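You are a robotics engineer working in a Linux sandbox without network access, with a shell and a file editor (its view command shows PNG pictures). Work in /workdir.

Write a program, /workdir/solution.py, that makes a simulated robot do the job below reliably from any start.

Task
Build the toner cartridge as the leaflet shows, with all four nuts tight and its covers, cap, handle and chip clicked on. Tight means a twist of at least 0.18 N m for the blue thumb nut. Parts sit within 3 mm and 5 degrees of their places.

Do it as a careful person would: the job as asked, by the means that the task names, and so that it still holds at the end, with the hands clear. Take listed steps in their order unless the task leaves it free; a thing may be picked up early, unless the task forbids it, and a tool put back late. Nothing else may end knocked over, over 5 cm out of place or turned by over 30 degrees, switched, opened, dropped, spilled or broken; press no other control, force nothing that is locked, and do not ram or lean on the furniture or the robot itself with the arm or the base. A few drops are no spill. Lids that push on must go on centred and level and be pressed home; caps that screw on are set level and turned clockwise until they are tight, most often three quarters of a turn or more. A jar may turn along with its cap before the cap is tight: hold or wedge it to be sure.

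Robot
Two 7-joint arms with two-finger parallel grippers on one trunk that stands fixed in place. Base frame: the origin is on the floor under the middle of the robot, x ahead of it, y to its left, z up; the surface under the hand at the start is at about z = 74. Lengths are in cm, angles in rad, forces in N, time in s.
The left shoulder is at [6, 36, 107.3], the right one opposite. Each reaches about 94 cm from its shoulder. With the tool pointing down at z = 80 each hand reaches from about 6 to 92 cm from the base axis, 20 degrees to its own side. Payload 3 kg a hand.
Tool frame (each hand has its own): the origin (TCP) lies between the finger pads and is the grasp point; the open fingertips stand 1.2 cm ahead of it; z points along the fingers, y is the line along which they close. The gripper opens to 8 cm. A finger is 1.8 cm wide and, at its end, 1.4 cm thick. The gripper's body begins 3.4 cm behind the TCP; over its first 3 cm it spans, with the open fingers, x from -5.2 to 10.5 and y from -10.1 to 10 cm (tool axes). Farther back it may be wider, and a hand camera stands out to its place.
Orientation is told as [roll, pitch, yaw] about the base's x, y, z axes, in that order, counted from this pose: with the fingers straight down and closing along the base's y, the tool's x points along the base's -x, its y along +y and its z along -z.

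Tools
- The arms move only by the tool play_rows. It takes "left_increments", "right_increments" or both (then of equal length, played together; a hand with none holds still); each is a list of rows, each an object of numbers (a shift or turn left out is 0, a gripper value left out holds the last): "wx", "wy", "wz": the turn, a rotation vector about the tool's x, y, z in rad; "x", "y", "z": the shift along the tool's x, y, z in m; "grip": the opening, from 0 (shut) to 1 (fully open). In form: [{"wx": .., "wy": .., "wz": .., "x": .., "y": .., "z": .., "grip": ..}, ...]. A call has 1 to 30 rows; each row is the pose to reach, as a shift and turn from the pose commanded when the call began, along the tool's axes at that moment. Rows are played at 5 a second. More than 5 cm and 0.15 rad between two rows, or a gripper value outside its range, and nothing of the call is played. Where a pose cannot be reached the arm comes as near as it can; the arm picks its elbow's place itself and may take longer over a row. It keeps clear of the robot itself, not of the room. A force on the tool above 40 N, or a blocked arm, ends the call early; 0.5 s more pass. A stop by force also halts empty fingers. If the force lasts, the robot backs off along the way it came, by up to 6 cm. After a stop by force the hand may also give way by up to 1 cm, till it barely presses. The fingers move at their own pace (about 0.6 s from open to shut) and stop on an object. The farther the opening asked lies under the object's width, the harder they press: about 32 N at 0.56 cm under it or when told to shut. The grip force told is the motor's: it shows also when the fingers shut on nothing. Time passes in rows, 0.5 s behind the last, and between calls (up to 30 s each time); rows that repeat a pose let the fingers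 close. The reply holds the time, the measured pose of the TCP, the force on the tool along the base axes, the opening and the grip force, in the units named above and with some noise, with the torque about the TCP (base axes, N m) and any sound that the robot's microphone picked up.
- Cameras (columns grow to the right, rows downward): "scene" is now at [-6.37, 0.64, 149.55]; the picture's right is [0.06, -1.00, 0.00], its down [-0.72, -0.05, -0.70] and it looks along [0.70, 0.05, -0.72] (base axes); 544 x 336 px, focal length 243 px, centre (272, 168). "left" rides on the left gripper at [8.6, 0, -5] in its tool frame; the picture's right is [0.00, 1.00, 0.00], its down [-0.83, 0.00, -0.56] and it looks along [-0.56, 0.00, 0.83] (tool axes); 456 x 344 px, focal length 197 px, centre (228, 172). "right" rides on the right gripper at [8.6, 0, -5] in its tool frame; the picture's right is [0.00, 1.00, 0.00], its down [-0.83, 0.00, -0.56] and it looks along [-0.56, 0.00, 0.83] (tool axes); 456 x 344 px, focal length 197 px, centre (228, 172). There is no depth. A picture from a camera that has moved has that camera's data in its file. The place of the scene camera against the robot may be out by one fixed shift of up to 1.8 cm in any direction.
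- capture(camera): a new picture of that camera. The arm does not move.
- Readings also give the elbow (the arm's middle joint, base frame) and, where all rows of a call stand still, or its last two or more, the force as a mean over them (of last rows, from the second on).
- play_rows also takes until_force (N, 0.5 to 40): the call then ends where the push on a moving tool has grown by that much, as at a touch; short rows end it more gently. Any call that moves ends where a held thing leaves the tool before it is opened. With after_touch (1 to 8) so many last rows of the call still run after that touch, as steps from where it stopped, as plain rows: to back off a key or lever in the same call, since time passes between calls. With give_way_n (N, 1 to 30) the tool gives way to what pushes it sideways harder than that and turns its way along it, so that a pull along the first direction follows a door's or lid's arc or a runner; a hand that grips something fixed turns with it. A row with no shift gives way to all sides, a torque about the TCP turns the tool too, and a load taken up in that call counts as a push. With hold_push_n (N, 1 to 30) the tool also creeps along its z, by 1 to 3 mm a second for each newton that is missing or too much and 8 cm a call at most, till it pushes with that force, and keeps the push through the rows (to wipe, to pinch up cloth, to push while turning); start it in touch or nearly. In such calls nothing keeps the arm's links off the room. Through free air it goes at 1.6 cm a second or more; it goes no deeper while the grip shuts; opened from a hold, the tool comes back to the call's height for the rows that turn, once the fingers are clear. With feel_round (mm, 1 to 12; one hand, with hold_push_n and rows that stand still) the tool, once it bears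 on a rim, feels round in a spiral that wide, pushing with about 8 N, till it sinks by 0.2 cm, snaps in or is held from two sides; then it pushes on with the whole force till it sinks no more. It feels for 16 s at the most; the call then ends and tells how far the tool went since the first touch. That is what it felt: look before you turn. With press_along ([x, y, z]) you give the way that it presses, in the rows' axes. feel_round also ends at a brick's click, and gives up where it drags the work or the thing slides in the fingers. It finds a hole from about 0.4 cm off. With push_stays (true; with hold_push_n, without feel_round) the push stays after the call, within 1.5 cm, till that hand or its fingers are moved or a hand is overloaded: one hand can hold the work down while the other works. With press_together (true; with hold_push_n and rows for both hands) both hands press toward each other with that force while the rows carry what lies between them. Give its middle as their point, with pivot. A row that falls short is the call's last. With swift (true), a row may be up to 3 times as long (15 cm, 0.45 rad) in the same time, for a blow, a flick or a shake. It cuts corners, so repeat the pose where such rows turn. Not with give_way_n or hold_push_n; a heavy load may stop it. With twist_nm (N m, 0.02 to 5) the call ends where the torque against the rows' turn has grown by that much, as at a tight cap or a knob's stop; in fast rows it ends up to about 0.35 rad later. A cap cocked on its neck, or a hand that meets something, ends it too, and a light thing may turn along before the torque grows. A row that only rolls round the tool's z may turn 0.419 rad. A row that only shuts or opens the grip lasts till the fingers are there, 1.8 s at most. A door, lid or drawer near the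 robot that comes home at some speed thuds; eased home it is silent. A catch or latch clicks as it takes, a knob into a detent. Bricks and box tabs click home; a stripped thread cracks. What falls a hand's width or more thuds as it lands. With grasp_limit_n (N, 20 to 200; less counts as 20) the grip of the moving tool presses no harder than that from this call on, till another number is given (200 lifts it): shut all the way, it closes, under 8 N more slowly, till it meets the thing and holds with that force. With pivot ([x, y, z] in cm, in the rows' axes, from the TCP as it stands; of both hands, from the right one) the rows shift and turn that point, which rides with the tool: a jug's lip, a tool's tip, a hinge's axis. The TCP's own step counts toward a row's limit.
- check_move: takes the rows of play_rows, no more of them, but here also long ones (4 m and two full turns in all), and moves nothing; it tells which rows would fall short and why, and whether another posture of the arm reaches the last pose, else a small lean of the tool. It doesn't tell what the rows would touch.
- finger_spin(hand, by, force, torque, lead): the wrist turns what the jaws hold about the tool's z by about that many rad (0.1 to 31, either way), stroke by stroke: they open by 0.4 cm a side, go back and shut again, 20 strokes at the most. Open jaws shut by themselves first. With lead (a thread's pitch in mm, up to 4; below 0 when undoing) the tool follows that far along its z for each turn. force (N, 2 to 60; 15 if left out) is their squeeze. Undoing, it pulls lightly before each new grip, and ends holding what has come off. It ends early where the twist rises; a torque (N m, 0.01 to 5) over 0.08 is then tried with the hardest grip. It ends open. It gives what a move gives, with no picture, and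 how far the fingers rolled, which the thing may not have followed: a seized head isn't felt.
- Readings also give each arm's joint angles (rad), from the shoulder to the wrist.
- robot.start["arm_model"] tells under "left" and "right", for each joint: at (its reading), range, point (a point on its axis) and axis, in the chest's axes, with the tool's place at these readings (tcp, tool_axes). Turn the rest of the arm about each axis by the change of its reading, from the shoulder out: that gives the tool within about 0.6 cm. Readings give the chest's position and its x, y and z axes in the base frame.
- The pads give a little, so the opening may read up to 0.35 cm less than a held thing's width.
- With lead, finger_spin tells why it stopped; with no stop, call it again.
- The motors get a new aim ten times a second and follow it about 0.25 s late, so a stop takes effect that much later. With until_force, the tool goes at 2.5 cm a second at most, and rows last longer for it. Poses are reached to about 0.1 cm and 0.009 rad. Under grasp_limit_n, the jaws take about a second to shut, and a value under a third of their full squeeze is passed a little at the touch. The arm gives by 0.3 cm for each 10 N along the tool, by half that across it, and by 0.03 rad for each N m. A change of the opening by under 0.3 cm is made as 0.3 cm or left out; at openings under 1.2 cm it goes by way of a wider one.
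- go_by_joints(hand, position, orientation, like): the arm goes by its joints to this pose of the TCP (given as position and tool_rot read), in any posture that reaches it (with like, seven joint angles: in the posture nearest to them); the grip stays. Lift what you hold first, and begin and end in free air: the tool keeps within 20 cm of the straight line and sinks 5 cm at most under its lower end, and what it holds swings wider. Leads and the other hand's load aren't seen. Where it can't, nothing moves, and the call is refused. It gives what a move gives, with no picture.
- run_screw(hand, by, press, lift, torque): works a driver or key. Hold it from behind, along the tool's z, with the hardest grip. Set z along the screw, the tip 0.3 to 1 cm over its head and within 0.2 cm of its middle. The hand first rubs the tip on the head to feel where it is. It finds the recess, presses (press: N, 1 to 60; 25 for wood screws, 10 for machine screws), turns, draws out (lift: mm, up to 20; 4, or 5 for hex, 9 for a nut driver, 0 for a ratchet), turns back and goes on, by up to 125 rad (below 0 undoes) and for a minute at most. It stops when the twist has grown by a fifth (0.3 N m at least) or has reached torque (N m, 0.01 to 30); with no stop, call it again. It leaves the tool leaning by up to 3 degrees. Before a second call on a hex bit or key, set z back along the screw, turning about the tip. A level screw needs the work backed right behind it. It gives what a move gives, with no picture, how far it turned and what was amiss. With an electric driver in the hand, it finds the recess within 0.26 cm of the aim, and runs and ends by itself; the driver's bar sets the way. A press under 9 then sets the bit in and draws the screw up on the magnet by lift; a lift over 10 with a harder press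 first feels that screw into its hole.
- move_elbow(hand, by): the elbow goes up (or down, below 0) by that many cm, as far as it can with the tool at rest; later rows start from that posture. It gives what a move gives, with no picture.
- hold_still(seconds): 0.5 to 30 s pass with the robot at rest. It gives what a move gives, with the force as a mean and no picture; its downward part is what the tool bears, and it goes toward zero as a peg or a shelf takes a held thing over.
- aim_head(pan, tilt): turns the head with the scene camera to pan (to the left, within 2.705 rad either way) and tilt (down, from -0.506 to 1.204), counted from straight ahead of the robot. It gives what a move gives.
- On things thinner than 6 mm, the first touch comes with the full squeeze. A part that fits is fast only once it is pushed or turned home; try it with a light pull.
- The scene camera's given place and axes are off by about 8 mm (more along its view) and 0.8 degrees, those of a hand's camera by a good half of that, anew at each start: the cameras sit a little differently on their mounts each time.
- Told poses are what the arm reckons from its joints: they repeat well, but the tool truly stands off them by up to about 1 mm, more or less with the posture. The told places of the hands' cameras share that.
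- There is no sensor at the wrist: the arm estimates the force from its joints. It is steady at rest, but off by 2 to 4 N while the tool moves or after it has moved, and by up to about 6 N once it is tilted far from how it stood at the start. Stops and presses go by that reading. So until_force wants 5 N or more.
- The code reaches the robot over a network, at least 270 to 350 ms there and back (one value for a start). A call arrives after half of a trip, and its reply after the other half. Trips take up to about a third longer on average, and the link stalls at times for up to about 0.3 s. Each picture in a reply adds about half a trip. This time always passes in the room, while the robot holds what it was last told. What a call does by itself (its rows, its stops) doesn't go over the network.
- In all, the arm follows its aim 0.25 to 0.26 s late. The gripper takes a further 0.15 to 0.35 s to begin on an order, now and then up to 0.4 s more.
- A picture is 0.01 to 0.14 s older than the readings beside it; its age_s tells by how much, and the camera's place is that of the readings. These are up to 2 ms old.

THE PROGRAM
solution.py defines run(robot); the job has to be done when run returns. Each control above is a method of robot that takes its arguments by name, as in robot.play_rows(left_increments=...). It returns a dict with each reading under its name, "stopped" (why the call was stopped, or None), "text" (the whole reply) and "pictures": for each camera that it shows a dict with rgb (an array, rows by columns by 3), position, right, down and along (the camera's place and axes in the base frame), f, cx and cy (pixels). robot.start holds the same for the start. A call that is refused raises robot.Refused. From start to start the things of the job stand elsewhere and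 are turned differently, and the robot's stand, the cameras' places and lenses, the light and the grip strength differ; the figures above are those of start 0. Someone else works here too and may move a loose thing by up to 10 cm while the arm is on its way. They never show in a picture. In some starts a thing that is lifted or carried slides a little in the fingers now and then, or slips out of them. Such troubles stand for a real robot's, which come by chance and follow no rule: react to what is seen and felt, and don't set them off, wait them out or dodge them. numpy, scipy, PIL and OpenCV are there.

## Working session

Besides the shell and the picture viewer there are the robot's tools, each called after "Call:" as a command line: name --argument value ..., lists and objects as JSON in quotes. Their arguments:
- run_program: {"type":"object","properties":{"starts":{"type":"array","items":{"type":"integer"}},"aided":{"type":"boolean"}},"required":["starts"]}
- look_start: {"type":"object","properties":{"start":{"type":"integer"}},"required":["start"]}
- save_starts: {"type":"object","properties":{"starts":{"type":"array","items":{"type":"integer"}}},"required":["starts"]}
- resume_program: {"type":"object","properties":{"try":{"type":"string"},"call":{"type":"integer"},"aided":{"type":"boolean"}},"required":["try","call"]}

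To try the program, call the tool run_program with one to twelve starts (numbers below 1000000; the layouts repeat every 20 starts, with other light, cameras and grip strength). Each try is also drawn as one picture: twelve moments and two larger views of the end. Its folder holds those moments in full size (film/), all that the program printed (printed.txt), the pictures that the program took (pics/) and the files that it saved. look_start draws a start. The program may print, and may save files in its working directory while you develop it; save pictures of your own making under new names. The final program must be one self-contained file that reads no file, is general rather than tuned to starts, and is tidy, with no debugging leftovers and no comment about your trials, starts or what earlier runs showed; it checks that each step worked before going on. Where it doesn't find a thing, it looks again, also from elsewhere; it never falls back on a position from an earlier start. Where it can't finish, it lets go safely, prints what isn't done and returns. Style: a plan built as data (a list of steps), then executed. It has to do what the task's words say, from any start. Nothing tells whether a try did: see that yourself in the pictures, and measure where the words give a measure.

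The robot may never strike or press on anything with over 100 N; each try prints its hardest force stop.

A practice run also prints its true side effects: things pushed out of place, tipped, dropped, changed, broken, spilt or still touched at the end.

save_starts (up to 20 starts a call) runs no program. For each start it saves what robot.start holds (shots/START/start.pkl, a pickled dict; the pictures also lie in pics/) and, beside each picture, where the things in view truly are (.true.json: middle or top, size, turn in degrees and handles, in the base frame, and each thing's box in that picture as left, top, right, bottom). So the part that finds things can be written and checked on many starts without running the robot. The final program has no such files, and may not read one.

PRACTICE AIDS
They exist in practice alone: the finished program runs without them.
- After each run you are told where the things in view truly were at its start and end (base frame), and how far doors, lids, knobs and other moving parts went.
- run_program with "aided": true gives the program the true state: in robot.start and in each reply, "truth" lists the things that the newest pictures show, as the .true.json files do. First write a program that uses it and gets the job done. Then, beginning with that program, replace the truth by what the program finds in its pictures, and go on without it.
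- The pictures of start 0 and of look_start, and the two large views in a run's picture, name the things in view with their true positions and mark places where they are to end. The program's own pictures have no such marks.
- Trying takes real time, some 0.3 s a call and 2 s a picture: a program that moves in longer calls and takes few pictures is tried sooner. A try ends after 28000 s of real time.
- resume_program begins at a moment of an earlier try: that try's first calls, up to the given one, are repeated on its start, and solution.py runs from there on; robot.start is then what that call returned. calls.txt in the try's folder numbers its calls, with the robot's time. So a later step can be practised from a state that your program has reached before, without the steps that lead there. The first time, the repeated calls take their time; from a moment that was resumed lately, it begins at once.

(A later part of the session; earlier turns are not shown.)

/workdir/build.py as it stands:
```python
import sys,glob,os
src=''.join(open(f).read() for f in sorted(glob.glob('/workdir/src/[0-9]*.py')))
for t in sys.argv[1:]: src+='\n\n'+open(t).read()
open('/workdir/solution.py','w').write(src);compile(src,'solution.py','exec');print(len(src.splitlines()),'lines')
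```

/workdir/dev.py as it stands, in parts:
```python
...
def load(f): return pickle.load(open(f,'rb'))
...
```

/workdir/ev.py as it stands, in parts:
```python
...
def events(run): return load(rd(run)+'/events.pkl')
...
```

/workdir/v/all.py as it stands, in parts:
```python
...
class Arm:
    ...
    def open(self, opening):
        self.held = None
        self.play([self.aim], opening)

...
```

```bash
cd /workdir && cat src/85_skills.py; cat dbg.py lg.sh only.sh
```

```text
# ---------------------------------------------------------------- taking, setting down, pressing

ATTEMPTS = 9
NUDGES = ((0, 0), (0.1, 0), (-0.1, 0), (0, 0.1), (0, -0.1))


def examine(world, arm, part, tool):
    """Looks closely at a part from two sides of a tool pose, and at the housing if the part is on it."""
    world.park(world.partner(arm))
    distance, pitch = (16, 0.1) if KINDS[part.name].small else (20, 0.4)
    pictures = [world.view(arm, part.centre, distance, arm.yaw(tool), pitch, aside) for aside in (-5.5, 5.5)]
    if part is not world.housing and math.dist(part.centre, world.housing.centre) < 17:
        world.refind(pictures, world.housing)
    return world.refind(pictures, part)


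def take(world, part, move):
    """Closes the fingers on the part."""
    arm, tool = move.arm, move.tool()
    world.travel(arm, tool @ shift(z=-2.5), move.grip.to_take)
    arm.settle(tool @ shift(z=-2.5))
    if arm.feel(tool, 0.5, 8) and not alike(arm.tool, tool, 0.3, 0.05):
        arm.back_off(4)
        arm.shunned.append(tool)
        raise Trouble(f"the fingers met something on their way to the {part.name}")
    arm.shut()
    if abs(arm.opening + 0.1 - move.grip.width) > 0.35:
        arm.open(move.grip.to_take)
        arm.back_off()
        raise Trouble(f"the fingers did not close on the {part.name}")
    arm.held, arm.move, arm.in_hand = part, move, inverse(move.grip.frame)
    part.frame = arm.tool @ arm.in_hand


def let_go(arm):
    arm.open(arm.move.grip.to_leave)
    arm.back_off()


def place_held(arm, station):
    """The best of a station's poses for the part as it now sits in the hand, or None."""
    move = choose([arm], [Grip(inverse(arm.in_hand), arm.move.grip.width, 0.0)], station)
    return move and move.frames[0]


def set_down(world, arm, wanted):
    """Sets the held part down where wanted or, if that can no longer be done, on some berth."""
    part = arm.held
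    frames, costs = berths(world, part)
    station = leaving(world, part, np.r_[[wanted], frames], costs=np.r_[-2, costs])
    goal = place_held(arm, station)
    if goal is not None:
        world.travel(arm, shift(z=2) @ goal @ inverse(arm.in_hand))
        world.check_hold(world.look(arm), arm)
        goal = place_held(arm, station)
    if goal is not None:
        world.travel(arm, shift(z=2) @ goal @ inverse(arm.in_hand))
        arm.settle(shift(z=2) @ goal @ inverse(arm.in_hand))
    depth = 2 if goal is not None else part.shape.lowest(part.frame) - TABLE
    arm.feel(shift(z=-depth) @ arm.aim, 0.5, 7)
    let_go(arm)


def push(arm):
    """Presses straight down, harder and harder, until something clicks; returns whether it did."""
    clicks = arm.clicks
    for _ in range(9):
        clicked = arm.clicks > clicks
        stopped = arm.play(arm.path(arm.aim, shift(z=-0.25) @ arm.aim, 0.13))
        if clicked or stopped or arm.reading("ft_force")[2] > 30:
            break
    arm.play([shift(z=0.05) @ arm.tool] * 2)
    return arm.clicks > clicks


def stance(world, arms, tools, opening, extra=()):
    """The best of some tool poses, given in the housing's frame with their costs, for a hand that holds nothing."""
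    grips = [Grip(tool, opening - 1.4, cost) for tool, cost in tools]
    return choose(arms, grips, Station(world.housing.frame[None], Obstacles(world.others() + list(extra)), True))


def fingertips_over(points, yaws):
    """Poses of a tool whose fingertips hang just over one of the points."""
    return [(flat(*point) @ shift(z=0.6) @ spin(Z * yaw) @ spin(Y * pitch) @ shift(z=TIP) @ DOWNWARD, 0.1 * i)
            for i, point in enumerate(points) for yaw in yaws for pitch in (-0.3, -0.15, 0, 0.15, 0.3)]


def press_home(world, seat):
    """Presses a part that lies on its seat with the closed fingertips; returns whether it clicked."""
    clicked = False
    for points in seat.presses:
        move = stance(world, world.arms, fingertips_over(apply(seat.frame, points), np.arange(8) * math.pi / 4), 0.0)
        if move:
            world.park(world.partner(move.arm))
            world.travel(move.arm, shift(z=1) @ move.tool(), 0.0)
            clicks = move.arm.clicks
            move.arm.feel(shift(z=-0.7) @ move.tool(), 0.3, 7)
            push(move.arm)
            clicked |= move.arm.clicks > clicks
            move.arm.back_off()
    return clicked


# ---------------------------------------------------------------- mounting a part

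def take_bearings(world, arm):
    """Looks at the held part and at the housing."""
    picture = world.look(arm)
    world.check_hold(picture, arm)
    if not world.refind([picture], world.housing):
        world.search(world.housing)
        return False
    return True


def put_on(world, arm, seat, nudge):
    """Lines the held part up over its seat and lowers it; returns whether it went all the way."""
    part, kind = arm.held, KINDS[seat.name]

    def tool_for(height):
        goal = place_held(arm, seating(world, part, seat))
        if goal is None:
            raise Trouble(f"the {part.name} can't be mounted as it is held")
        return shift(*nudge, height - seat.release) @ goal @ inverse(arm.in_hand)

    for _ in range(3):
        world.park(world.partner(arm))
        world.travel(arm, tool_for(seat.stops[0] + 2))
        if take_bearings(world, arm) and alike(arm.tool, tool_for(seat.stops[0] + 2), 1.5, 0.15):
            break
    for height, below in zip(seat.stops, seat.stops[1:] + (seat.release,)):
        for _ in range(3):
            arm.settle(tool_for(height), 1.0)
            take_bearings(world, arm)
            if alike(arm.tool, tool_for(height), 0.15, 0.015):
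                break
        arm.settle(tool_for(height), 1.0)
        before = arm.in_hand
        arm.feel(tool_for(below), 0.3, 7)
        world.check_hold(world.look(arm), arm)
        distance, angle = kind.off(part.frame, world.housing.frame @ shift(z=below) @ seat.frame)
        if distance > 0.35 or kind.off(before, arm.in_hand)[1] > (0.15 if kind.small else 0.04):
            arm.go([(shift(z=seat.stops[0] + 1 - below) @ arm.tool, 1.0)])
            return False
    return True


def is_on(world, part, seat):
    distance, angle = KINDS[part.name].off(part.frame, world.housing.frame @ shift(z=seat.rest) @ seat.frame)
    return distance < 0.3 and angle < (0.2 if KINDS[part.name].small else 0.06)


def next_part(world, seat):
    """The handiest loose part of the kind that the seat takes."""
    parts = [part for part in world.loose if part.name == seat.name]
    if not parts:
        parts = [unplaced(seat.name)]
        world.search(parts[0])
        world.loose += parts
    goal = world.housing.frame @ seat.frame
    return min(parts, key=lambda part: math.dist(part.centre, goal[:3, 3]) + 30 * slant(part.frame))


def recover(world):
    """Sets down what a hand still holds, and takes the hands off the work."""
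    for arm in world.arms:
        for _ in range(2):
            with contextlib.suppress(Trouble):
                if arm.held:
                    set_down(world, arm, shift(z=0.1) @ arm.move.frames[0])
                elif arm.pressing:
                    arm.back_off()


def mount(world, seat):
    """Brings a part to its seat, by as many moves as it takes, and makes sure that it sits there."""
    part, nudges = next_part(world, seat), itertools.cycle(NUDGES)
    arm, clicked = None, False
    for _ in range(ATTEMPTS):
        try:
            move = None if arm and is_on(world, part, seat) else route(world, part, seat)
            arm = move.arm if move else arm or world.nearer_arm(part.centre)
            if not examine(world, arm, part, move.tool() if move else arm.tool):
                world.search(part)
                continue
            if is_on(world, part, seat):
                world.loose.remove(part)
                world.mounted[seat] = seat.rest
                world.assemble()
                if seat.presses and not clicked and not press_home(world, seat):
                    break
                return
            move = route(world, part, seat)
            if move is None:
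                raise Trouble(f"no hand can move the {part.name} on")
            if move.arm is not arm:
                continue
            take(world, part, move)
            if not move.to_seat:
                set_down(world, arm, move.frames[1])
                continue
            clicks = arm.clicks
            if not any(put_on(world, arm, seat, next(nudges)) for _ in range(4)):
                raise Trouble(f"the {part.name} would not go on")
            clicked = bool(seat.presses) and (arm.clicks > clicks or push(arm))
            let_go(arm)
            part.frame = world.housing.frame @ shift(z=seat.rest) @ seat.frame
        except Trouble as trouble:
            print(f"  {trouble}")
            recover(world)
    raise Trouble(f"the {part.name} is not home")


def draw_near(world, easy=72.0, farthest=3.8):
    """Slides the housing toward the robot if it stands at the end of the arms' reach."""
    housing = world.housing
    things = Obstacles([(body.shape, body.frame) for body in world.bodies if body is not housing]).points
    for _ in range(3):
        ways = [way for way in np.arange(0, min(housing.frame[0, 3] - easy, farthest), 0.2)
                if housing.shape.distance(apply(inverse(shift(-way) @ housing.frame), things)).min() > 1.2]
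        move = choose(world.arms, KINDS["housing"].grips, taking(world, housing, housing.frame))
        if not move or max(ways, default=0) < 1:
            return
        with contextlib.suppress(Trouble):
            if not examine(world, move.arm, housing, move.tool()):
                world.search(housing)
            elif alike(housing.frame, move.frames[0], 1.0, 0.05):
                move.frames[0] = housing.frame
                take(world, housing, move)
                move.arm.feel(shift(-max(ways)) @ move.arm.aim, 0.5, 15)
                let_go(move.arm)
                return


# ---------------------------------------------------------------- tightening a nut

STROKE, LEAD, NUT_OPENING, NUT_HOLD = 4.9, 0.1, 3.3, 2.0
SWEEP = Shape(step=1.0).rod((0, 0, 0), 2, (3, 30), 11.5)


def hold_down(world, arm, turning):
    """Presses on the bearing bar of the arm's side, so that the housing does not turn with a nut."""
    points = [(x, 13.3 * arm.side, END_WALL + 0.8) for x in (2, 0.5, -5.5)]
    tools = fingertips_over(points, np.array([0, -0.3, 0.3]) - arm.side * HALF)
    for looked in (False, True):
        move = stance(world, [arm], tools, 0.0, [(SWEEP, pose(turning))])
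        if move is None:
            return
        world.travel(arm, shift(z=0 if looked else 5) @ move.tool(), 0.0)
        if not looked and not world.refind([world.look(arm)], world.housing):
            return
    arm.play([arm.aim] * 10, hold_push_n=15, push_stays=True)
    arm.pressing = True


def stroke(arm):
    """Turns the held nut as far as the wrist goes and takes it anew; returns whether the twist stopped it."""
    turn = [{"wz": STROKE * i / 12, "z": 0.0015 * i / 12} for i in range(1, 13)]
    back = [{"wz": STROKE * i / 12} for i in range(11, -1, -1)]
    rows = turn + [turn[-1], {**turn[-1], "grip": NUT_OPENING / 8}] + back + [{}, {"grip": 0.0}]
    return bool(arm.rows(rows, twist_nm=0.45))


def twist_borne(arm):
    """Turns on in small steps, and gives the mean torque that the nut then bears."""
    torques = []
    for _ in range(9):
        arm.play([arm.aim @ spin(Z * 0.1)])
        torques.append(arm.reading("moment")[2])
    return np.mean(torques[2:])


def screw_down(world, arm, seat):
    """Runs a nut down its stud until it slips in the fingers; returns whether it came to that."""
    def start():
        centre = apply(world.housing.frame @ seat.frame, Z * NUT_HOLD)
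        return tool_at(centre, arm.easiest_yaw(pose(centre)) + STROKE / 2)

    def take_hold():
        arm.settle(start())
        arm.shut()
        if abs(arm.opening - 2.5) > 0.3:
            raise Trouble("the fingers did not close on the nut")

    world.travel(arm, shift(z=4) @ start(), NUT_OPENING + 0.5)
    before = start()
    if not world.refind([world.look(arm)], world.housing) or not alike(before, start(), 1.0, 0.2):
        raise Trouble("the housing is not where it was")
    arm.settle(shift(z=2) @ start())
    if arm.feel(start(), 0.5, 8):
        raise Trouble("the fingers met something on their way to the nut")
    take_hold()
    expected = 2 * math.pi * world.mounted[seat] / LEAD / STROKE
    for strokes in range(1, 15):
        stopped = stroke(arm)
        if stopped:
            arm.open(NUT_OPENING)
            take_hold()
        if stopped or strokes > expected:
            if twist_borne(arm) > 0.14:
                return True
            arm.open(NUT_OPENING)
            take_hold()
    return False


def height_on_stud(world, arm, seat):
    """How far above its seat the pictures show a nut."""
    height = world.mounted.pop(seat)
    world.assemble()
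    nut = Body(KINDS["nut"].shape, world.housing.frame @ shift(z=height) @ seat.frame, name="nut")
    pictures = [world.view(arm, nut.centre, 15, arm.yaw(arm.tool), aside=aside) for aside in (-4, 4)]
    world.refind(pictures, world.housing)
    heights = np.arange(-0.1, 1.0, 0.03)
    frames = world.housing.frame @ pose(np.outer(heights, Z)) @ seat.frame
    world.mounted[seat] = max(heights[rating(pictures, nut.shape, frames).argmax()], 0.0)
    world.assemble()
    return world.mounted[seat]


def tighten(world, seat):
    """Screws down the nut that waits on this stud, while the other hand holds the housing."""
    for _ in range(4):
        stud = apply(world.housing.frame @ seat.frame, Z * NUT_HOLD)
        arms = sorted(world.arms, key=lambda arm: -arm.side * seat.frame[1, 3])
        arm = next((arm for arm in arms if arm.spare(tool_at(stud)) > 0.3), None)
        if arm is None:
            break
        try:
            other = world.partner(arm)
            if arm is not arms[0]:
                world.park(other)
            elif not other.pressing:
                world.park(arm)
                hold_down(world, other, stud)
            if not other.pressing:
                world.park(other)
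            try:
                tight = screw_down(world, arm, seat)
            finally:
                arm.open(NUT_OPENING)
                arm.back_off()
            if height_on_stud(world, arm, seat) < 0.2 and tight:
                return
        except Trouble as trouble:
            print(f"  {trouble}")
            recover(world)
            world.search(world.housing)
    raise Trouble("the nut is not tight")
# ---- debugging tail (development only)
import pickle as _pk, time as _time, base64 as _b64, traceback as _tb
_STATE = None
_ONLY = None
_NM=dict(housing='housing',auger='auger',supply='supply',developer='developer',charge='charge',drum='imaging',bar='bearing',lid='lid',metering='metering',guard='guard',nut='nut',cap='cap',chip='chip',handle='handle')
class _Spy:
    def __init__(s,r):
        s._r,s.start,s.Refused=r,dict(r.start),r.Refused;s.n=0;s.truth=r.start.get('truth') or [];s.clock=r.start.get('clock',0);s.events=[];s.joints=[];s.f=open('log.txt','w');s.depth=0
    def log(s,*a):
        print(f'[{s.n} {s.clock:.0f}]'+' '*s.depth,*a,file=s.f,flush=True)
    def __getattr__(s,name):
        f=getattr(s._r,name)
        def g(**k):
            try: r=f(**k)
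            except s.Refused as e: s.log('REFUSED',name,e);s.n+=1;raise
            s.n+=1;s.clock=r.get('clock',s.clock)
            if r.get('truth'): s.truth=r['truth']
            if name!='capture':
                h=k.get('hand') or ('left' if 'left_increments' in k else 'right');o={q:v for q,v in k.items() if 'incr' not in q}
                F=np.array(r[h+'_ft_force']);odd=[q for q in r if 'out of reach' in q]
                s.joints.append((s.n,h,r[h+'_joint angles'],r[h+'_position'],r[h+'_tool_rot']))
                if odd: s.log('  q',r[h+'_joint angles'])
                if r['stopped'] or r.get('heard') or odd or o or np.abs(F).max()>7 or s.verbose:
                    s.log('  .',h[0],o,'at',_r(r[h+'_position']),'F',_r(F,1),'M',_r(r[h+'_moment']),'op',r[h+'_opening'],r[h+'_finger_force'],r['stopped'] or '',r.get('heard') or '',[(q,r[q]) for q in odd] or '')
            return r
        return g
    verbose=False
def _r(v,n=2): return np.round(np.asarray(v,float),n).tolist()
def _err(b):
    c=[np.array(q['centre']) for q in _R.truth if _NM.get(b.name,'#') in q['name']]
    return _r(min((b.centre-x for x in c),key=np.linalg.norm)) if c else ''
def _seats(): return [s[2] for s in PLAN if s[1] is mount]
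def _snap(w):
    return dict(standing=[(b.name,b.frame) for b in w.standing.values()],loose=[(b.name,b.frame) for b in w.loose],
        mounted=[(_seats().index(s),h) for s,h in w.mounted.items()],
        arms=[dict(mount=a.mount,cast=a.cast,aim=a.aim,pressing=a.pressing,in_hand=a.in_hand,tool=a.tool,opening=a.opening,held=w.bodies.index(a.held) if a.held else None) for a in w.arms])
def _restore(w,d):
    mk=lambda n,f:Body(leaflet_shape() if n=='leaflet' else KINDS[n].shape,f,name=n)
    w.standing={n:mk(n,f) for n,f in d['standing']};w.loose=[mk(n,f) for n,f in d['loose']]
    w.mounted={_seats()[i]:h for i,h in d['mounted']}
    if w.mounted: w.assemble()
    for a,q in zip(w.arms,d['arms']):
        a.mount,a.cast,a.aim,a.pressing,a.in_hand=q['mount'],q['cast'],q['aim'],q['pressing'],q['in_hand']
        a.held=None if q['held'] is None else w.bodies[q['held']]
def _pics(ps): return [dict(call=p.call,name=p.name,camera=p.camera,cast=p.cast,hands=p.hinfo) for p in ps]
def _wrap(owner,name,after=None,before=None):
    f=owner[name] if isinstance(owner,dict) else getattr(owner,name)
    def g(*a,**k):
        b=before(*a,**k) if before else None;_R.depth+=1;t=_time.process_time()
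        try: x=f(*a,**k)
        except Trouble as e: _R.depth-=1;_R.log(name,'TROUBLE',e);raise
        _R.depth-=1
        m=after(x,b,*a,**k) if after else x
        if m is not None: _R.log(name,m,f'cpu{_time.process_time()-t:.1f}' if _time.process_time()-t>1.5 else '')
        return x
    if isinstance(owner,dict): owner[name]=g
    else: setattr(owner,name,g)
def _ev(kind,w,ps,b):
    e=dict(i=len(_R.events),kind=kind,n=_R.n,snap=_snap(w),pics=_pics(ps),body=w.bodies.index(b) if b in w.bodies else None,name=b.name,before=b.frame,truth=_R.truth);_R.events.append(e);return e
def _moved(x,e,b):
    e['after']=b.frame;d=twist(inverse(e['before'])@b.frame)
    return f"#{e['i']} {b.name} {x} {b.match:.2f}/{b.rating:.2f} d{_r(d[:3])}{_r(d[3:],3)} at{_r(b.centre)} slant{slant(b.frame):.2f} err{_err(b)}"
def _look(x,b,w,arm):
    x.call=_R.n;x.hinfo=[(arm.opening,arm.tool),(w.partner(arm).opening,w.partner(arm).tool)]
def _mv(m): return m and f"{m.arm.name} seat={m.to_seat} c{m.cost:.2f} w{m.grip.width} lean{[round(float(math.pi-slant(m.tool(i))),2) for i in range(len(m.frames))]} tool{_r(m.tool()[:3,3])} to{_r(m.frames[-1][:3,3])}"
def _rel(w,arm,seat):
    p=arm.held
    return p and _r(twist(inverse(w.housing.frame@seat.frame)@p.frame)[:3])
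def _patch():
    G=globals()
    _wrap(World,'look',_look)
    _wrap(World,'refind',lambda x,e,w,ps,b:_moved(x,e,b),lambda w,ps,b:_ev('refind',w,ps,b))
    _wrap(World,'check_hold',lambda x,e,w,p,a:_moved('',e,a.held),lambda w,p,a:_ev('hold',w,[p],a.held))
    _wrap(World,'search',lambda x,e,w,b:f'{b.name} {b.merit:.2f} {_r(b.centre)} err{_err(b)}')
    _wrap(World,'travel');_wrap(Arm,'go')
    _wrap(G,'route',lambda x,b,*a:_mv(x) or 'None');_wrap(G,'stance',lambda x,b,*a,**k:_mv(x) or 'None')
    _wrap(G,'take',lambda x,b,w,p,m:f"op {m.arm.reading('opening')} f {m.arm.reading('finger_force')}")
    _wrap(G,'put_on',lambda x,b,w,arm,seat,*a:f'{x} rel{_rel(w,arm,seat)}')
    def loud(*a,**k): _R.verbose=True
    def quiet(x,*a,**k): _R.verbose=False;return x
    for n in ('push','twist_borne'): _wrap(G,n,quiet,loud)
    for n in ('set_down','press_home','screw_down','height_on_stud','is_on','hold_down'): _wrap(G,n,lambda x,*a,**k:str(x))
def run(robot):
    global _R
    _R=_Spy(robot);first,last=0,99
    _R.start.setdefault('arm_model',{h:{'point':[[6,y,0]]} for h,y in(('left',36),('right',-36))})
    world=World(_R);_patch()
    if _STATE:
        d=_pk.loads(_b64.b64decode(_STATE));_restore(world,d['snap']);first,last=d['first'],d['last'];_R.n=d['call'];_R.log('resumed')
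        for t in d.get('skip',()): pass
    states={};stop=False
    for done,(title,skill,*arguments) in list(enumerate(PLAN))[first:last+1]:
        if _ONLY and done>1 and done not in _ONLY(world.housing.frame[0,3],world.housing.frame[1,3]): continue
        _R.log(f'===== {done} {title}');states[done]=dict(call=_R.n,snap=_snap(world));_pk.dump(states,open('states.pkl','wb'));t=_R.clock
        try: skill(world,*arguments)
        except (Trouble,robot.Refused) as e: print('STOP',done,title,e);_R.log('STOP',e);recover(world);stop=not _ONLY
        except Exception: print(_tb.format_exc()[-900:]);_R.log(_tb.format_exc());stop=not _ONLY
        finally: _pk.dump(_R.events,open('events.pkl','wb'));_pk.dump(_R.joints,open('joints.pkl','wb'))
        if stop: break
        if done==0: _R.log('; '.join(f'{b.name} {b.merit:.2f} {_err(b)}' for b in world.bodies),'leaflet',_r(world.standing['leaflet'].frame[:3,3]))
    else: print('END',_R.clock)
    states[done+1]=dict(call=_R.n,snap=_snap(world));_pk.dump(states,open('states.pkl','wb'))
    recover(world)
    for arm in world.arms:
        with contextlib.suppress(Trouble): world.park(arm)
    _R.f.close()
#!/bin/bash
# lg.sh run(18_26) from-step to-step [grep -v pattern]
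d=$(ls -d /workdir/runs/$(printf %03d ${1%%_*})_start${1##*_}* | head -1)
awk -v a=$2 -v b=$3 '/=====/{s=$4+0} s>=a && s<=b' $d/log.txt | sed -E 's/stopped in row ([0-9]+) \((left|right) hand\): /STOP r\1 /; s/the force on the tool changed by as much.*tool got/force/; s/, /,/g; s/-0\.0([],])/0\1/g; s/([[,])0\.0([],])/\10\2/g; s/([[,-])0\./\1./g' | grep -Ev "${4:-zzzz}" | cut -c1-${W:-190}
#!/bin/bash
cd /workdir; sed "s/^_ONLY = None/_ONLY = lambda x,y: $1/" dbg.py > v/dbg_o.py; python3 build.py v/dbg_o.py
```

```bash
cd /workdir && W=200 ./lg.sh 19_28 10 10 "refind.*housing" | head -70
```

```text
[129 241] ===== 10 put on the metering bar
[129 241] route right seat=True c2.82 w1.4 lean[.3,.3] tool[70.06,-31.1,77.14] to[73.65,10.19,77.82] 
[134 252] refind #44 metering True 0.86/1.13 d[-.05,-.02,.02][0,0,0] at[69.97,-30.11,75.78] slant0.00 err[-.03,.09,-.02] 
[134 252] is_on False 
[134 252] route right seat=True c2.69 w1.4 lean[.3,.3] tool[70.02,-31.12,77.16] to[73.65,10.19,77.82] 
[136 257]    . r {'until_force': 8} at [70.02,-31.14,77.22] F [1.2,-1.0,0] M [.23,.18,-.04] op 2.81 0.1   
[137 259] take op 1.3 f 35.3 
[139 263]  check_hold #45 metering  0.88/0.66 d[.01,.01,.04][0,.004,-.002] at[74.66,10.23,82.07] slant0.00 err[-.04,.03,.07] 
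[142 267]  check_hold #47 metering  0.84/0.69 d[.03,-.03,-.02][0,.001,-.002] at[74.65,10.32,80.14] slant0.00 err[-.05,.02,.04] 
[143 270]    . r {'until_force': 7} at [73.67,10.33,81.22] F [-.1,-2.0,1.0] M [.25,-.09,-.13] op 1.3 35.0 STOP r4 force  
[144 270]  check_hold #49 metering  0.88/0.78 d[-.02,0,.01][0,-.002,0] at[74.65,10.35,79.87] slant0.00 err[-.05,.05,.07] 
[145 272] put_on False rel[-.07,0,4.9] 
[147 274]  check_hold #50 metering  0.87/0.65 d[.02,0,-.02][0,-.001,.001] at[74.66,10.24,82.09] slant0.00 err[-.04,.04,-.01] 
[149 276]  check_hold #52 metering  0.88/0.72 d[0,0,.01][0,.001,0] at[74.68,10.36,80.09] slant0.00 err[-.02,.06,.09] 
[150 279]    . r {'until_force': 7} at [73.74,10.35,81.2] F [-.1,-1.5,1.1] M [.01,.02,-.03] op 1.3 35.4 STOP r4 force  
[151 279]  check_hold #54 metering  0.89/0.79 d[0,-.01,0][0,-.002,.001] at[74.72,10.35,79.83] slant0.00 err[-.08,-.05,.03] 
[152 281] put_on False rel[-.03,.11,4.84] 
[154 283]  check_hold #55 metering  0.88/0.68 d[-.03,-.01,.02][0,.001,-.001] at[74.41,10.31,82.11] slant0.01 err[-.09,.01,.01] 
[157 287]  check_hold #57 metering  0.89/0.67 d[.01,.02,.02][0,.005,.003] at[74.51,10.33,80.15] slant0.00 err[-.09,.03,.05] 
[158 290]    . r {'until_force': 7} at [73.6,10.33,81.2] F [.6,-.1,-.3] M [.31,.07,.01] op 1.3 35.1 STOP r4 force  
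[159 290]  check_hold #59 metering  0.85/0.75 d[.03,-.01,-.01][.001,0,-.002] at[74.57,10.31,79.86] slant0.00 err[-.03,.01,.06] 
[160 292] put_on False rel[-.02,-.12,4.86] 
[162 293]  check_hold #60 metering  0.85/0.65 d[0,0,-.02][.001,-.001,0] at[74.52,10.42,82.12] slant0.00 err[-.08,.02,.02] 
[165 297]  check_hold #62 metering  0.87/0.66 d[-.03,-.01,.02][0,.006,0] at[74.56,10.42,80.13] slant0.01 err[-.04,.02,.03] 
[168 302]    . r {'until_force': 7} at [73.62,10.54,81.21] F [.5,-1.9,1.2] M [.37,.16,-.06] op 1.3 34.9 STOP r4 force  
[169 302]  check_hold #64 metering  0.84/0.77 d[.02,.03,0][0,.005,.002] at[74.61,10.52,79.88] slant0.00 err[-.09,.02,.08] 
[170 304] put_on False rel[-.11,.07,4.86] 
[172 309]  check_hold #65 metering  0.89/0.77 d[.02,.01,-.06][0,-.003,-.001] at[69.87,-30.11,77.82] slant0.00 err[.07,-.01,.02] 
[176 315]    . r {'until_force': 7} at [69.9,-31.09,77.31] F [.8,.3,-.8] M [.03,.27,-.07] op 1.3 35.2   
[178 319] set_down None 
[178 319] is_on False 
[178 319] route right seat=True c2.64 w1.4 lean[.3,.3] tool[69.98,-31.1,77.3] to[73.57,10.32,77.89] 
[182 323] refind #66 metering True 0.85/1.14 d[-.04,.03,-.17][-.004,0,.002] at[69.88,-30.07,75.74] slant0.00 err[-.02,.03,-.06] 
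[182 323] is_on False 
[182 323] route right seat=True c2.69 w1.4 lean[.3,.3] tool[69.94,-31.07,77.12] to[73.57,10.32,77.89] 
[184 329]    . r {'until_force': 8} at [69.92,-31.14,77.13] F [1.6,-1.1,1.7] M [.21,.25,-.18] op 2.81 0.0   
[185 330] take op 1.3 f 35.1 
[187 335]  check_hold #67 metering  0.86/0.68 d[.01,-.04,.08][-.006,.007,-.016] at[74.44,10.23,82.31] slant0.01 err[-.06,.03,.11] 
[189 338]  check_hold #69 metering  0.84/0.75 d[-.01,.01,.03][0,-.001,.008] at[74.56,10.24,80.14] slant0.01 err[-.04,.04,.04] 
[192 343]    . r {'until_force': 7} at [73.7,10.3,81.15] F [1.6,-.8,-.1] M [.07,.01,.03] op 1.3 35.4 STOP r4 force  
[193 343]  check_hold #71 metering  0.88/0.73 d[0,.02,0][.001,.003,.002] at[74.7,10.32,79.88] slant0.01 err[0,.02,.08] 
[194 345] put_on False rel[.11,.06,4.87] 
[196 347]  check_hold #72 metering  0.82/0.63 d[.01,-.02,-.01][.001,-.004,-.001] at[74.53,10.38,82.11] slant0.01 err[-.07,-.02,.11] 
[199 350]  check_hold #74 metering  0.88/0.66 d[.02,.01,.03][.001,.003,.001] at[74.55,10.27,80.18] slant0.01 err[-.05,-.03,.08] 
[202 355]    . r {'until_force': 7} at [73.69,10.42,81.13] F [-.1,-.9,.6] M [.29,.04,-.07] op 1.3 35.2 STOP r4 force  
[203 355]  check_hold #76 metering  0.87/0.75 d[-.03,.01,-.02][0,.003,.002] at[74.69,10.43,79.86] slant0.00 err[-.01,.03,.06] 
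[204 358] put_on False rel[-.05,.02,4.88] 
[206 359]  check_hold #77 metering  0.88/0.68 d[.01,0,-.03][0,-.002,0] at[74.7,10.34,82.11] slant0.00 err[0,-.06,.01] 
[209 363]  check_hold #79 metering  0.87/0.76 d[-.01,-.01,-.02][0,.001,-.002] at[74.66,10.23,80.14] slant0.00 err[-.04,.03,.04] 
[211 366]    . r {'until_force': 7} at [73.72,10.42,81.13] F [3.7,-2.1,1.1] M [.3,.43,.02] op 1.3 35.5 STOP r4 force  
[212 366]  check_hold #81 metering  0.88/0.79 d[0,-.02,.04][0,.001,-.001] at[74.69,10.41,79.86] slant0.00 err[-.01,.01,.06] 
[213 369] put_on False rel[-.04,.07,4.84] 
[215 370]  check_hold #82 metering  0.88/0.61 d[-.02,-.01,0][0,.001,.001] at[74.45,10.37,82.18] slant0.01 err[-.05,-.03,.08] 
[217 373]  check_hold #84 metering  0.85/0.69 d[0,.01,-.04][0,0,.002] at[74.54,10.29,80.15] slant0.01 err[-.06,-.01,.05] 
[220 378]    . r {'until_force': 7} at [73.63,10.35,81.15] F [.3,-.7,.6] M [.26,-.02,-.1] op 1.3 35.2 STOP r4 force  
[221 378]  check_hold #86 metering  0.89/0.81 d[.01,-.01,0][0,.001,-.002] at[74.59,10.33,79.84] slant0.00 err[-.01,.03,.04] 
[222 381] put_on False rel[-.01,-.17,4.84] 
[224 385]  check_hold #87 metering  0.90/0.79 d[.02,.02,-.02][.001,-.004,.002] at[70.08,-30.15,77.92] slant0.01 err[-.02,-.05,.02] 
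[226 389]    . r {'until_force': 7} at [69.87,-30.95,77.16] F [2.6,-1.3,-.9] M [.08,.34,-.13] op 1.3 35.0   
[228 392] set_down None 
[228 392] is_on False 
[228 392] route right seat=True c2.64 w1.4 lean[.3,.3] tool[69.93,-30.97,77.22] to[73.57,10.33,77.87] 
[232 397] refind #88 metering True 0.83/1.12 d[-.05,.04,0][-.004,0,0] at[69.82,-29.92,75.84] slant0.00 err[.02,.08,.04] 
[232 397] is_on False 
[232 397] route right seat=True c2.69 w1.4 lean[.3,.3] tool[69.87,-30.93,77.22] to[73.57,10.33,77.87] 
[235 403]    . r {'until_force': 8} at [69.9,-30.9,77.21] F [.8,-.1,.7] M [.13,.07,-.1] op 2.81 0.0   
[236 405] take op 1.3 f 34.8 
[238 410]  check_hold #89 metering  0.87/0.62 d[.01,-.02,-.04][.001,.001,-.003] at[74.5,10.49,81.93] slant0.01 err[0,-.01,.03] 
[241 413]  check_hold #91 metering  0.88/0.68 d[-.04,0,.02][.001,.002,0] at[74.57,10.45,80.17] slant0.00 err[-.03,-.05,.07] 
[242 416]    . r {'until_force': 7} at [73.68,10.44,81.23] F [.3,-1.4,-1.1] M [.4,-.09,-.08] op 1.3 35.1 STOP r4 force  
```

```bash
cd /workdir && cat ev.py && cat > v/a1.py <<'EOF'
import pickle,numpy as np,sys,glob
ev=pickle.load(open(glob.glob('runs/019_start28*')[0]+'/events.pkl','rb'))
print([ (q['name'],{k:v for k,v in q.items() if k not in('name',)}) for q in ev[47]['truth'] if 'meter' in q['name'] or 'housing' in q['name']])
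EOF
python3 v/a1.py
```

```text
# replay of logged events
from dev import *
import dev, json
from PIL import Image
class FR:
    def __init__(s): s.start=load('shots/0/start.pkl')
exec(open('/workdir/dbg.py').read().split('def _pics')[0].split('def _r(')[1].join(['def _r(','']))
_NM=dict(housing='housing',auger='auger',supply='supply',developer='developer',charge='charge',drum='imaging',bar='bearing',lid='lid',metering='metering',guard='guard',nut='nut',cap='cap',chip='chip',handle='handle')
def terr(e,b):
    c=[np.array(q['centre']) for q in e['truth'] if _NM.get(b.name,'#') in q['name']]
    return min((b.centre-x for x in c),key=np.linalg.norm).round(2) if c else None
def rd(run): return run if os.path.isdir(run) else sorted(glob.glob(f"/workdir/runs/{int(run.split('_')[0]):03d}_start{run.split('_')[1]}*"))[0]
@functools.lru_cache(None)
def events(run): return load(rd(run)+'/events.pkl')
@functools.lru_cache(None)
def picmap(run):
    c=[int(l.split()[0]) for l in open(rd(run)+'/calls.txt') if 'capture' in l]
    f=sorted((x[:-4] for x in glob.glob(rd(run)+'/pics/*.png')),key=lambda x:int(os.path.basename(x).split('_')[0]))
    return dict(zip(c[::-1],f[::-1]))
def picture(run,q):
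    f=picmap(run)[q['call']];d=json.load(open(f+'.json'));d['rgb']=np.array(Image.open(f+'.png').convert('RGB'))
    p=Picture(d,q['name'],cast=q['cast'],hands=[(hand_shape(q['hands'][0][0],False),q['hands'][0][1]),(hand_shape(q['hands'][1][0]),q['hands'][1][1])]);p.camera=q['camera'];p.tool=q['hands'][0][1];return p
def event(run,i):
    e=events(run)[i];w=World(FR());_restore(w,e['snap'])
    for a,q in zip(w.arms,e['snap']['arms']):
        a.news[a.name+'_position']=q['tool'][:3,3];a.news[a.name+'_tool_rot']=Rotation.from_matrix(q['tool'][:3,:3]@np.diag([-1.,1,-1])).as_euler('xyz');a.news[a.name+'_opening']=q['opening']
    b=w.bodies[e['body']] if e['body'] is not None else Body(KINDS[e['name']].shape,e['before'],name=e['name'])
    return e,w,[picture(run,q) for q in e['pics']],b
def show(items,s=1.5,cols=2,crop=None,out='v/e.png',pad=25):
    ims=[]
    for run,i in items:
        e,w,ps,b=event(run,i);b.frame=e.get('after',b.frame)
        ims+=[overlay(p,[b],w.others(b),s=s,crop=crop,pad=pad) for p in ps]
    tile(ims,out,cols)
if __name__=='__main__':
    a=sys.argv[1:];s=float(a[0]);items=[];run=None
    for x in a[2:]:
        if '_' in x: run=x
        else: items.append((run,int(x)))
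    show(items,abs(s),int(a[1]),'auto' if s<0 else None)
[('cartridge housing', {'centre': [75.1, 10.1, 76.9], 'size': [28.0, 17.3, 5.9], 'yaw': -88.0, 'tilt': 0, 'foot_top_z': [74.0, 79.9], 'handles': [[68.4, 9.9, 77.0]]}), ('metering bar', {'centre': [74.7, 10.3, 80.1], 'size': [24.6, 3.4, 0.6], 'yaw': -88.0, 'tilt': 0, 'foot_top_z': [79.8, 80.4]})]
```

```bash
cd /workdir && export OMP_NUM_THREADS=1 OPENBLAS_NUM_THREADS=1 && W=200 ./lg.sh 19_28 10 10 | grep "refind.*housing" | head -12; python3 ev.py 2.2 2 19_28 47 49
```

```text
[139 263]  refind #46 housing True 0.93/0.27 d[-.06,.13,.07][0,0,-.002] at[75.14,10.36,76.99] slant0.00 err[.04,.26,.09] 
[142 267]  refind #48 housing True 0.88/0.26 d[-.01,-.05,0][0,0,0] at[75.13,10.31,77.0] slant0.00 err[.03,.21,.1] 
[147 274]  refind #51 housing True 0.93/0.28 d[.01,.04,-.02][0,0,0] at[75.14,10.35,76.98] slant0.00 err[.04,.25,.08] 
[149 276]  refind #53 housing True 0.90/0.25 d[0,.01,.01][0,0,0] at[75.14,10.37,76.99] slant0.00 err[.04,.27,.09] 
[154 283]  refind #56 housing True 0.91/0.30 d[-.03,-.02,-.01][0,0,.001] at[75.11,10.34,76.98] slant0.00 err[.01,.24,.08] 
[157 287]  refind #58 housing True 0.90/0.25 d[.02,-.04,.02][0,0,0] at[75.13,10.3,76.99] slant0.00 err[.03,.2,.09] 
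[162 293]  refind #61 housing True 0.93/0.30 d[-.01,.05,-.01][0,0,0] at[75.12,10.35,76.99] slant0.00 err[.02,.25,.09] 
[165 297]  refind #63 housing True 0.91/0.25 d[0,.01,0][0,0,0] at[75.12,10.37,76.99] slant0.00 err[.02,.27,.09] 
[187 335]  refind #68 housing True 0.93/0.29 d[0,.01,0][0,0,0] at[75.12,10.38,76.99] slant0.00 err[.02,.28,.09] 
[189 338]  refind #70 housing True 0.91/0.26 d[.01,.03,0][0,0,0] at[75.13,10.41,76.98] slant0.00 err[.03,.31,.08] 
[196 347]  refind #73 housing True 0.92/0.31 d[-.01,-.11,0][0,0,.001] at[75.12,10.3,76.99] slant0.00 err[.02,.2,.09] 
[199 350]  refind #75 housing True 0.91/0.26 d[0,.04,.02][0,0,-.001] at[75.12,10.34,77.01] slant0.00 err[.02,.24,.11] 
```

View /workdir/v/e.png

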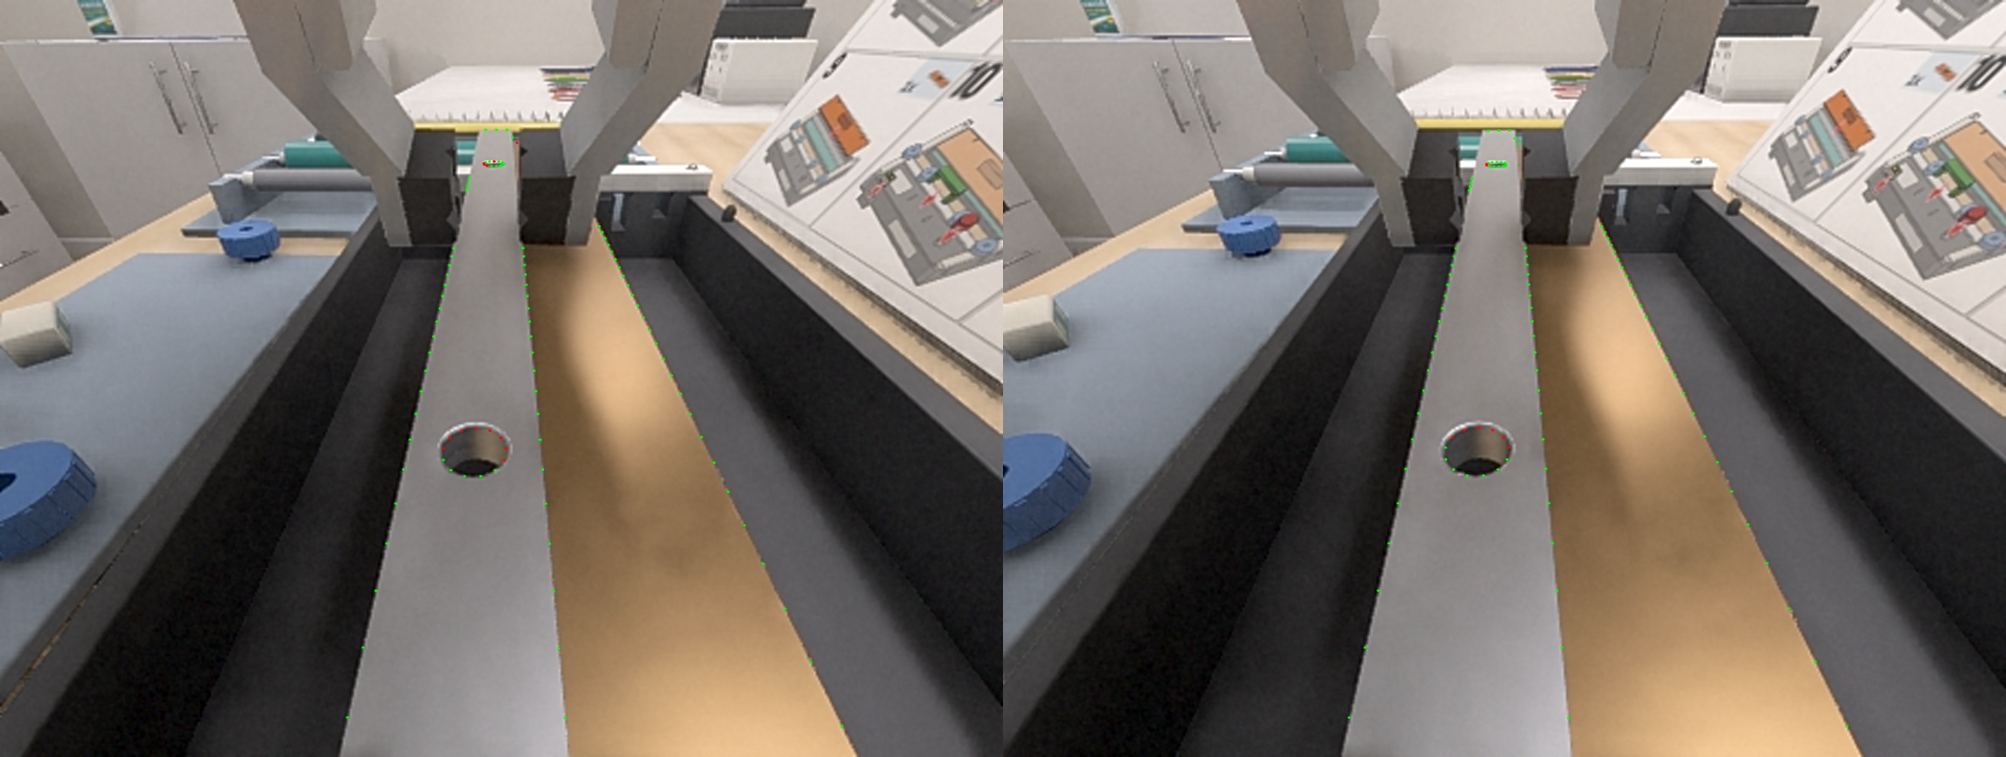

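```bash
cd /workdir && for d in runs/018* runs/019*; do echo $d $(tail -1 $d/log.txt | cut -c1-14) pics $(ls $d/pics/*.png | wc -l) cpu $(grep -o 'cpu[0-9.]*' $d/log.txt | sed s/cpu// | paste -sd+ | bc) $(stat -c %y $d/log.txt $d/calls.txt $d/pics/$(ls $d/pics | head -1) | cut -c12-19); done; ls runs/019_start25; head -5 runs/019_start25/calls.txt; for d in runs/019*; do echo $d; grep "=====" $d/log.txt | awk '{printf "%s%s:%s ", $1,$2,$4}'; echo; done
```

```text
runs/018_start21 [108 202] STOP pics 40 cpu 23:22:55 00:00:00 00:00:00
runs/018_start24 [129 244] set_ pics 48 cpu 23:24:52 00:00:00 00:00:00
runs/018_start243 [166 323] STOP pics 47 cpu 23:26:59 00:00:00 00:00:00
runs/018_start26 [485 911] STOP pics 142 cpu 23:42:59 00:00:00 00:00:00
runs/019_start21 [422 681] is_o pics 118 cpu 00:19:17 00:00:00 00:00:00
runs/019_start243 [374 643] is_o pics 96 cpu 00:16:26 00:00:00 00:00:00
runs/019_start25 [721 1449] he pics 193 cpu 01:14:39 00:00:00 00:00:00
runs/019_start27 [430 784] is_o pics 109 cpu 00:21:33 00:00:00 00:00:00
runs/019_start28 [679 1298] hei pics 171 cpu 01:15:10 00:00:00 00:00:00
runs/019_start29 [282 449] is_o pics 85 cpu 00:09:06 00:00:00 00:00:00
calls.txt
events.pkl
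film
film.png
joints.pkl
log.txt
pics
printed.txt
solution.py
states.pkl
1 1.6 s play_rows
2 1.9 s capture
3 4.0 s play_rows
4 4.3 s capture
5 11.2 s play_rows
runs/019_start21
[00]:0 [1225]:1 [2360]:9 [64124]:19 [93170]:20 [281489]:21 [348585]:22 
runs/019_start243
[00]:0 [1226]:1 [1226]:9 [4084]:19 [85149]:20 [220391]:21 [350611]:22 
runs/019_start25
[00]:0 [1226]:1 [1226]:7 [56113]:8 [84155]:10 [114203]:11 [134234]:12 [175290]:13 [394633]:14 [474792]:15 [547985]:16 [5971120]:17 [6821340]:18 
runs/019_start27
[00]:0 [1226]:1 [2463]:9 [56114]:19 [118228]:20 [278508]:21 [403746]:22 
runs/019_start28
[00]:0 [1226]:1 [2361]:7 [102197]:8 [129241]:10 [314536]:11 [347582]:12 [370617]:13 [401661]:14 [433708]:15 [470818]:16 [521956]:17 [6391186]:18 
runs/019_start29
[00]:0 [1225]:1 [2458]:9 [55104]:19 [87155]:20 [124208]:21 [255413]:22 bash: bc: command not found
bash: bc: command not found
bash: bc: command not found
bash: bc: command not found
bash: bc: command not found
bash: bc: command not found
bash: bc: command not found
bash: bc: command not found
bash: bc: command not found
bash: bc: command not found
```

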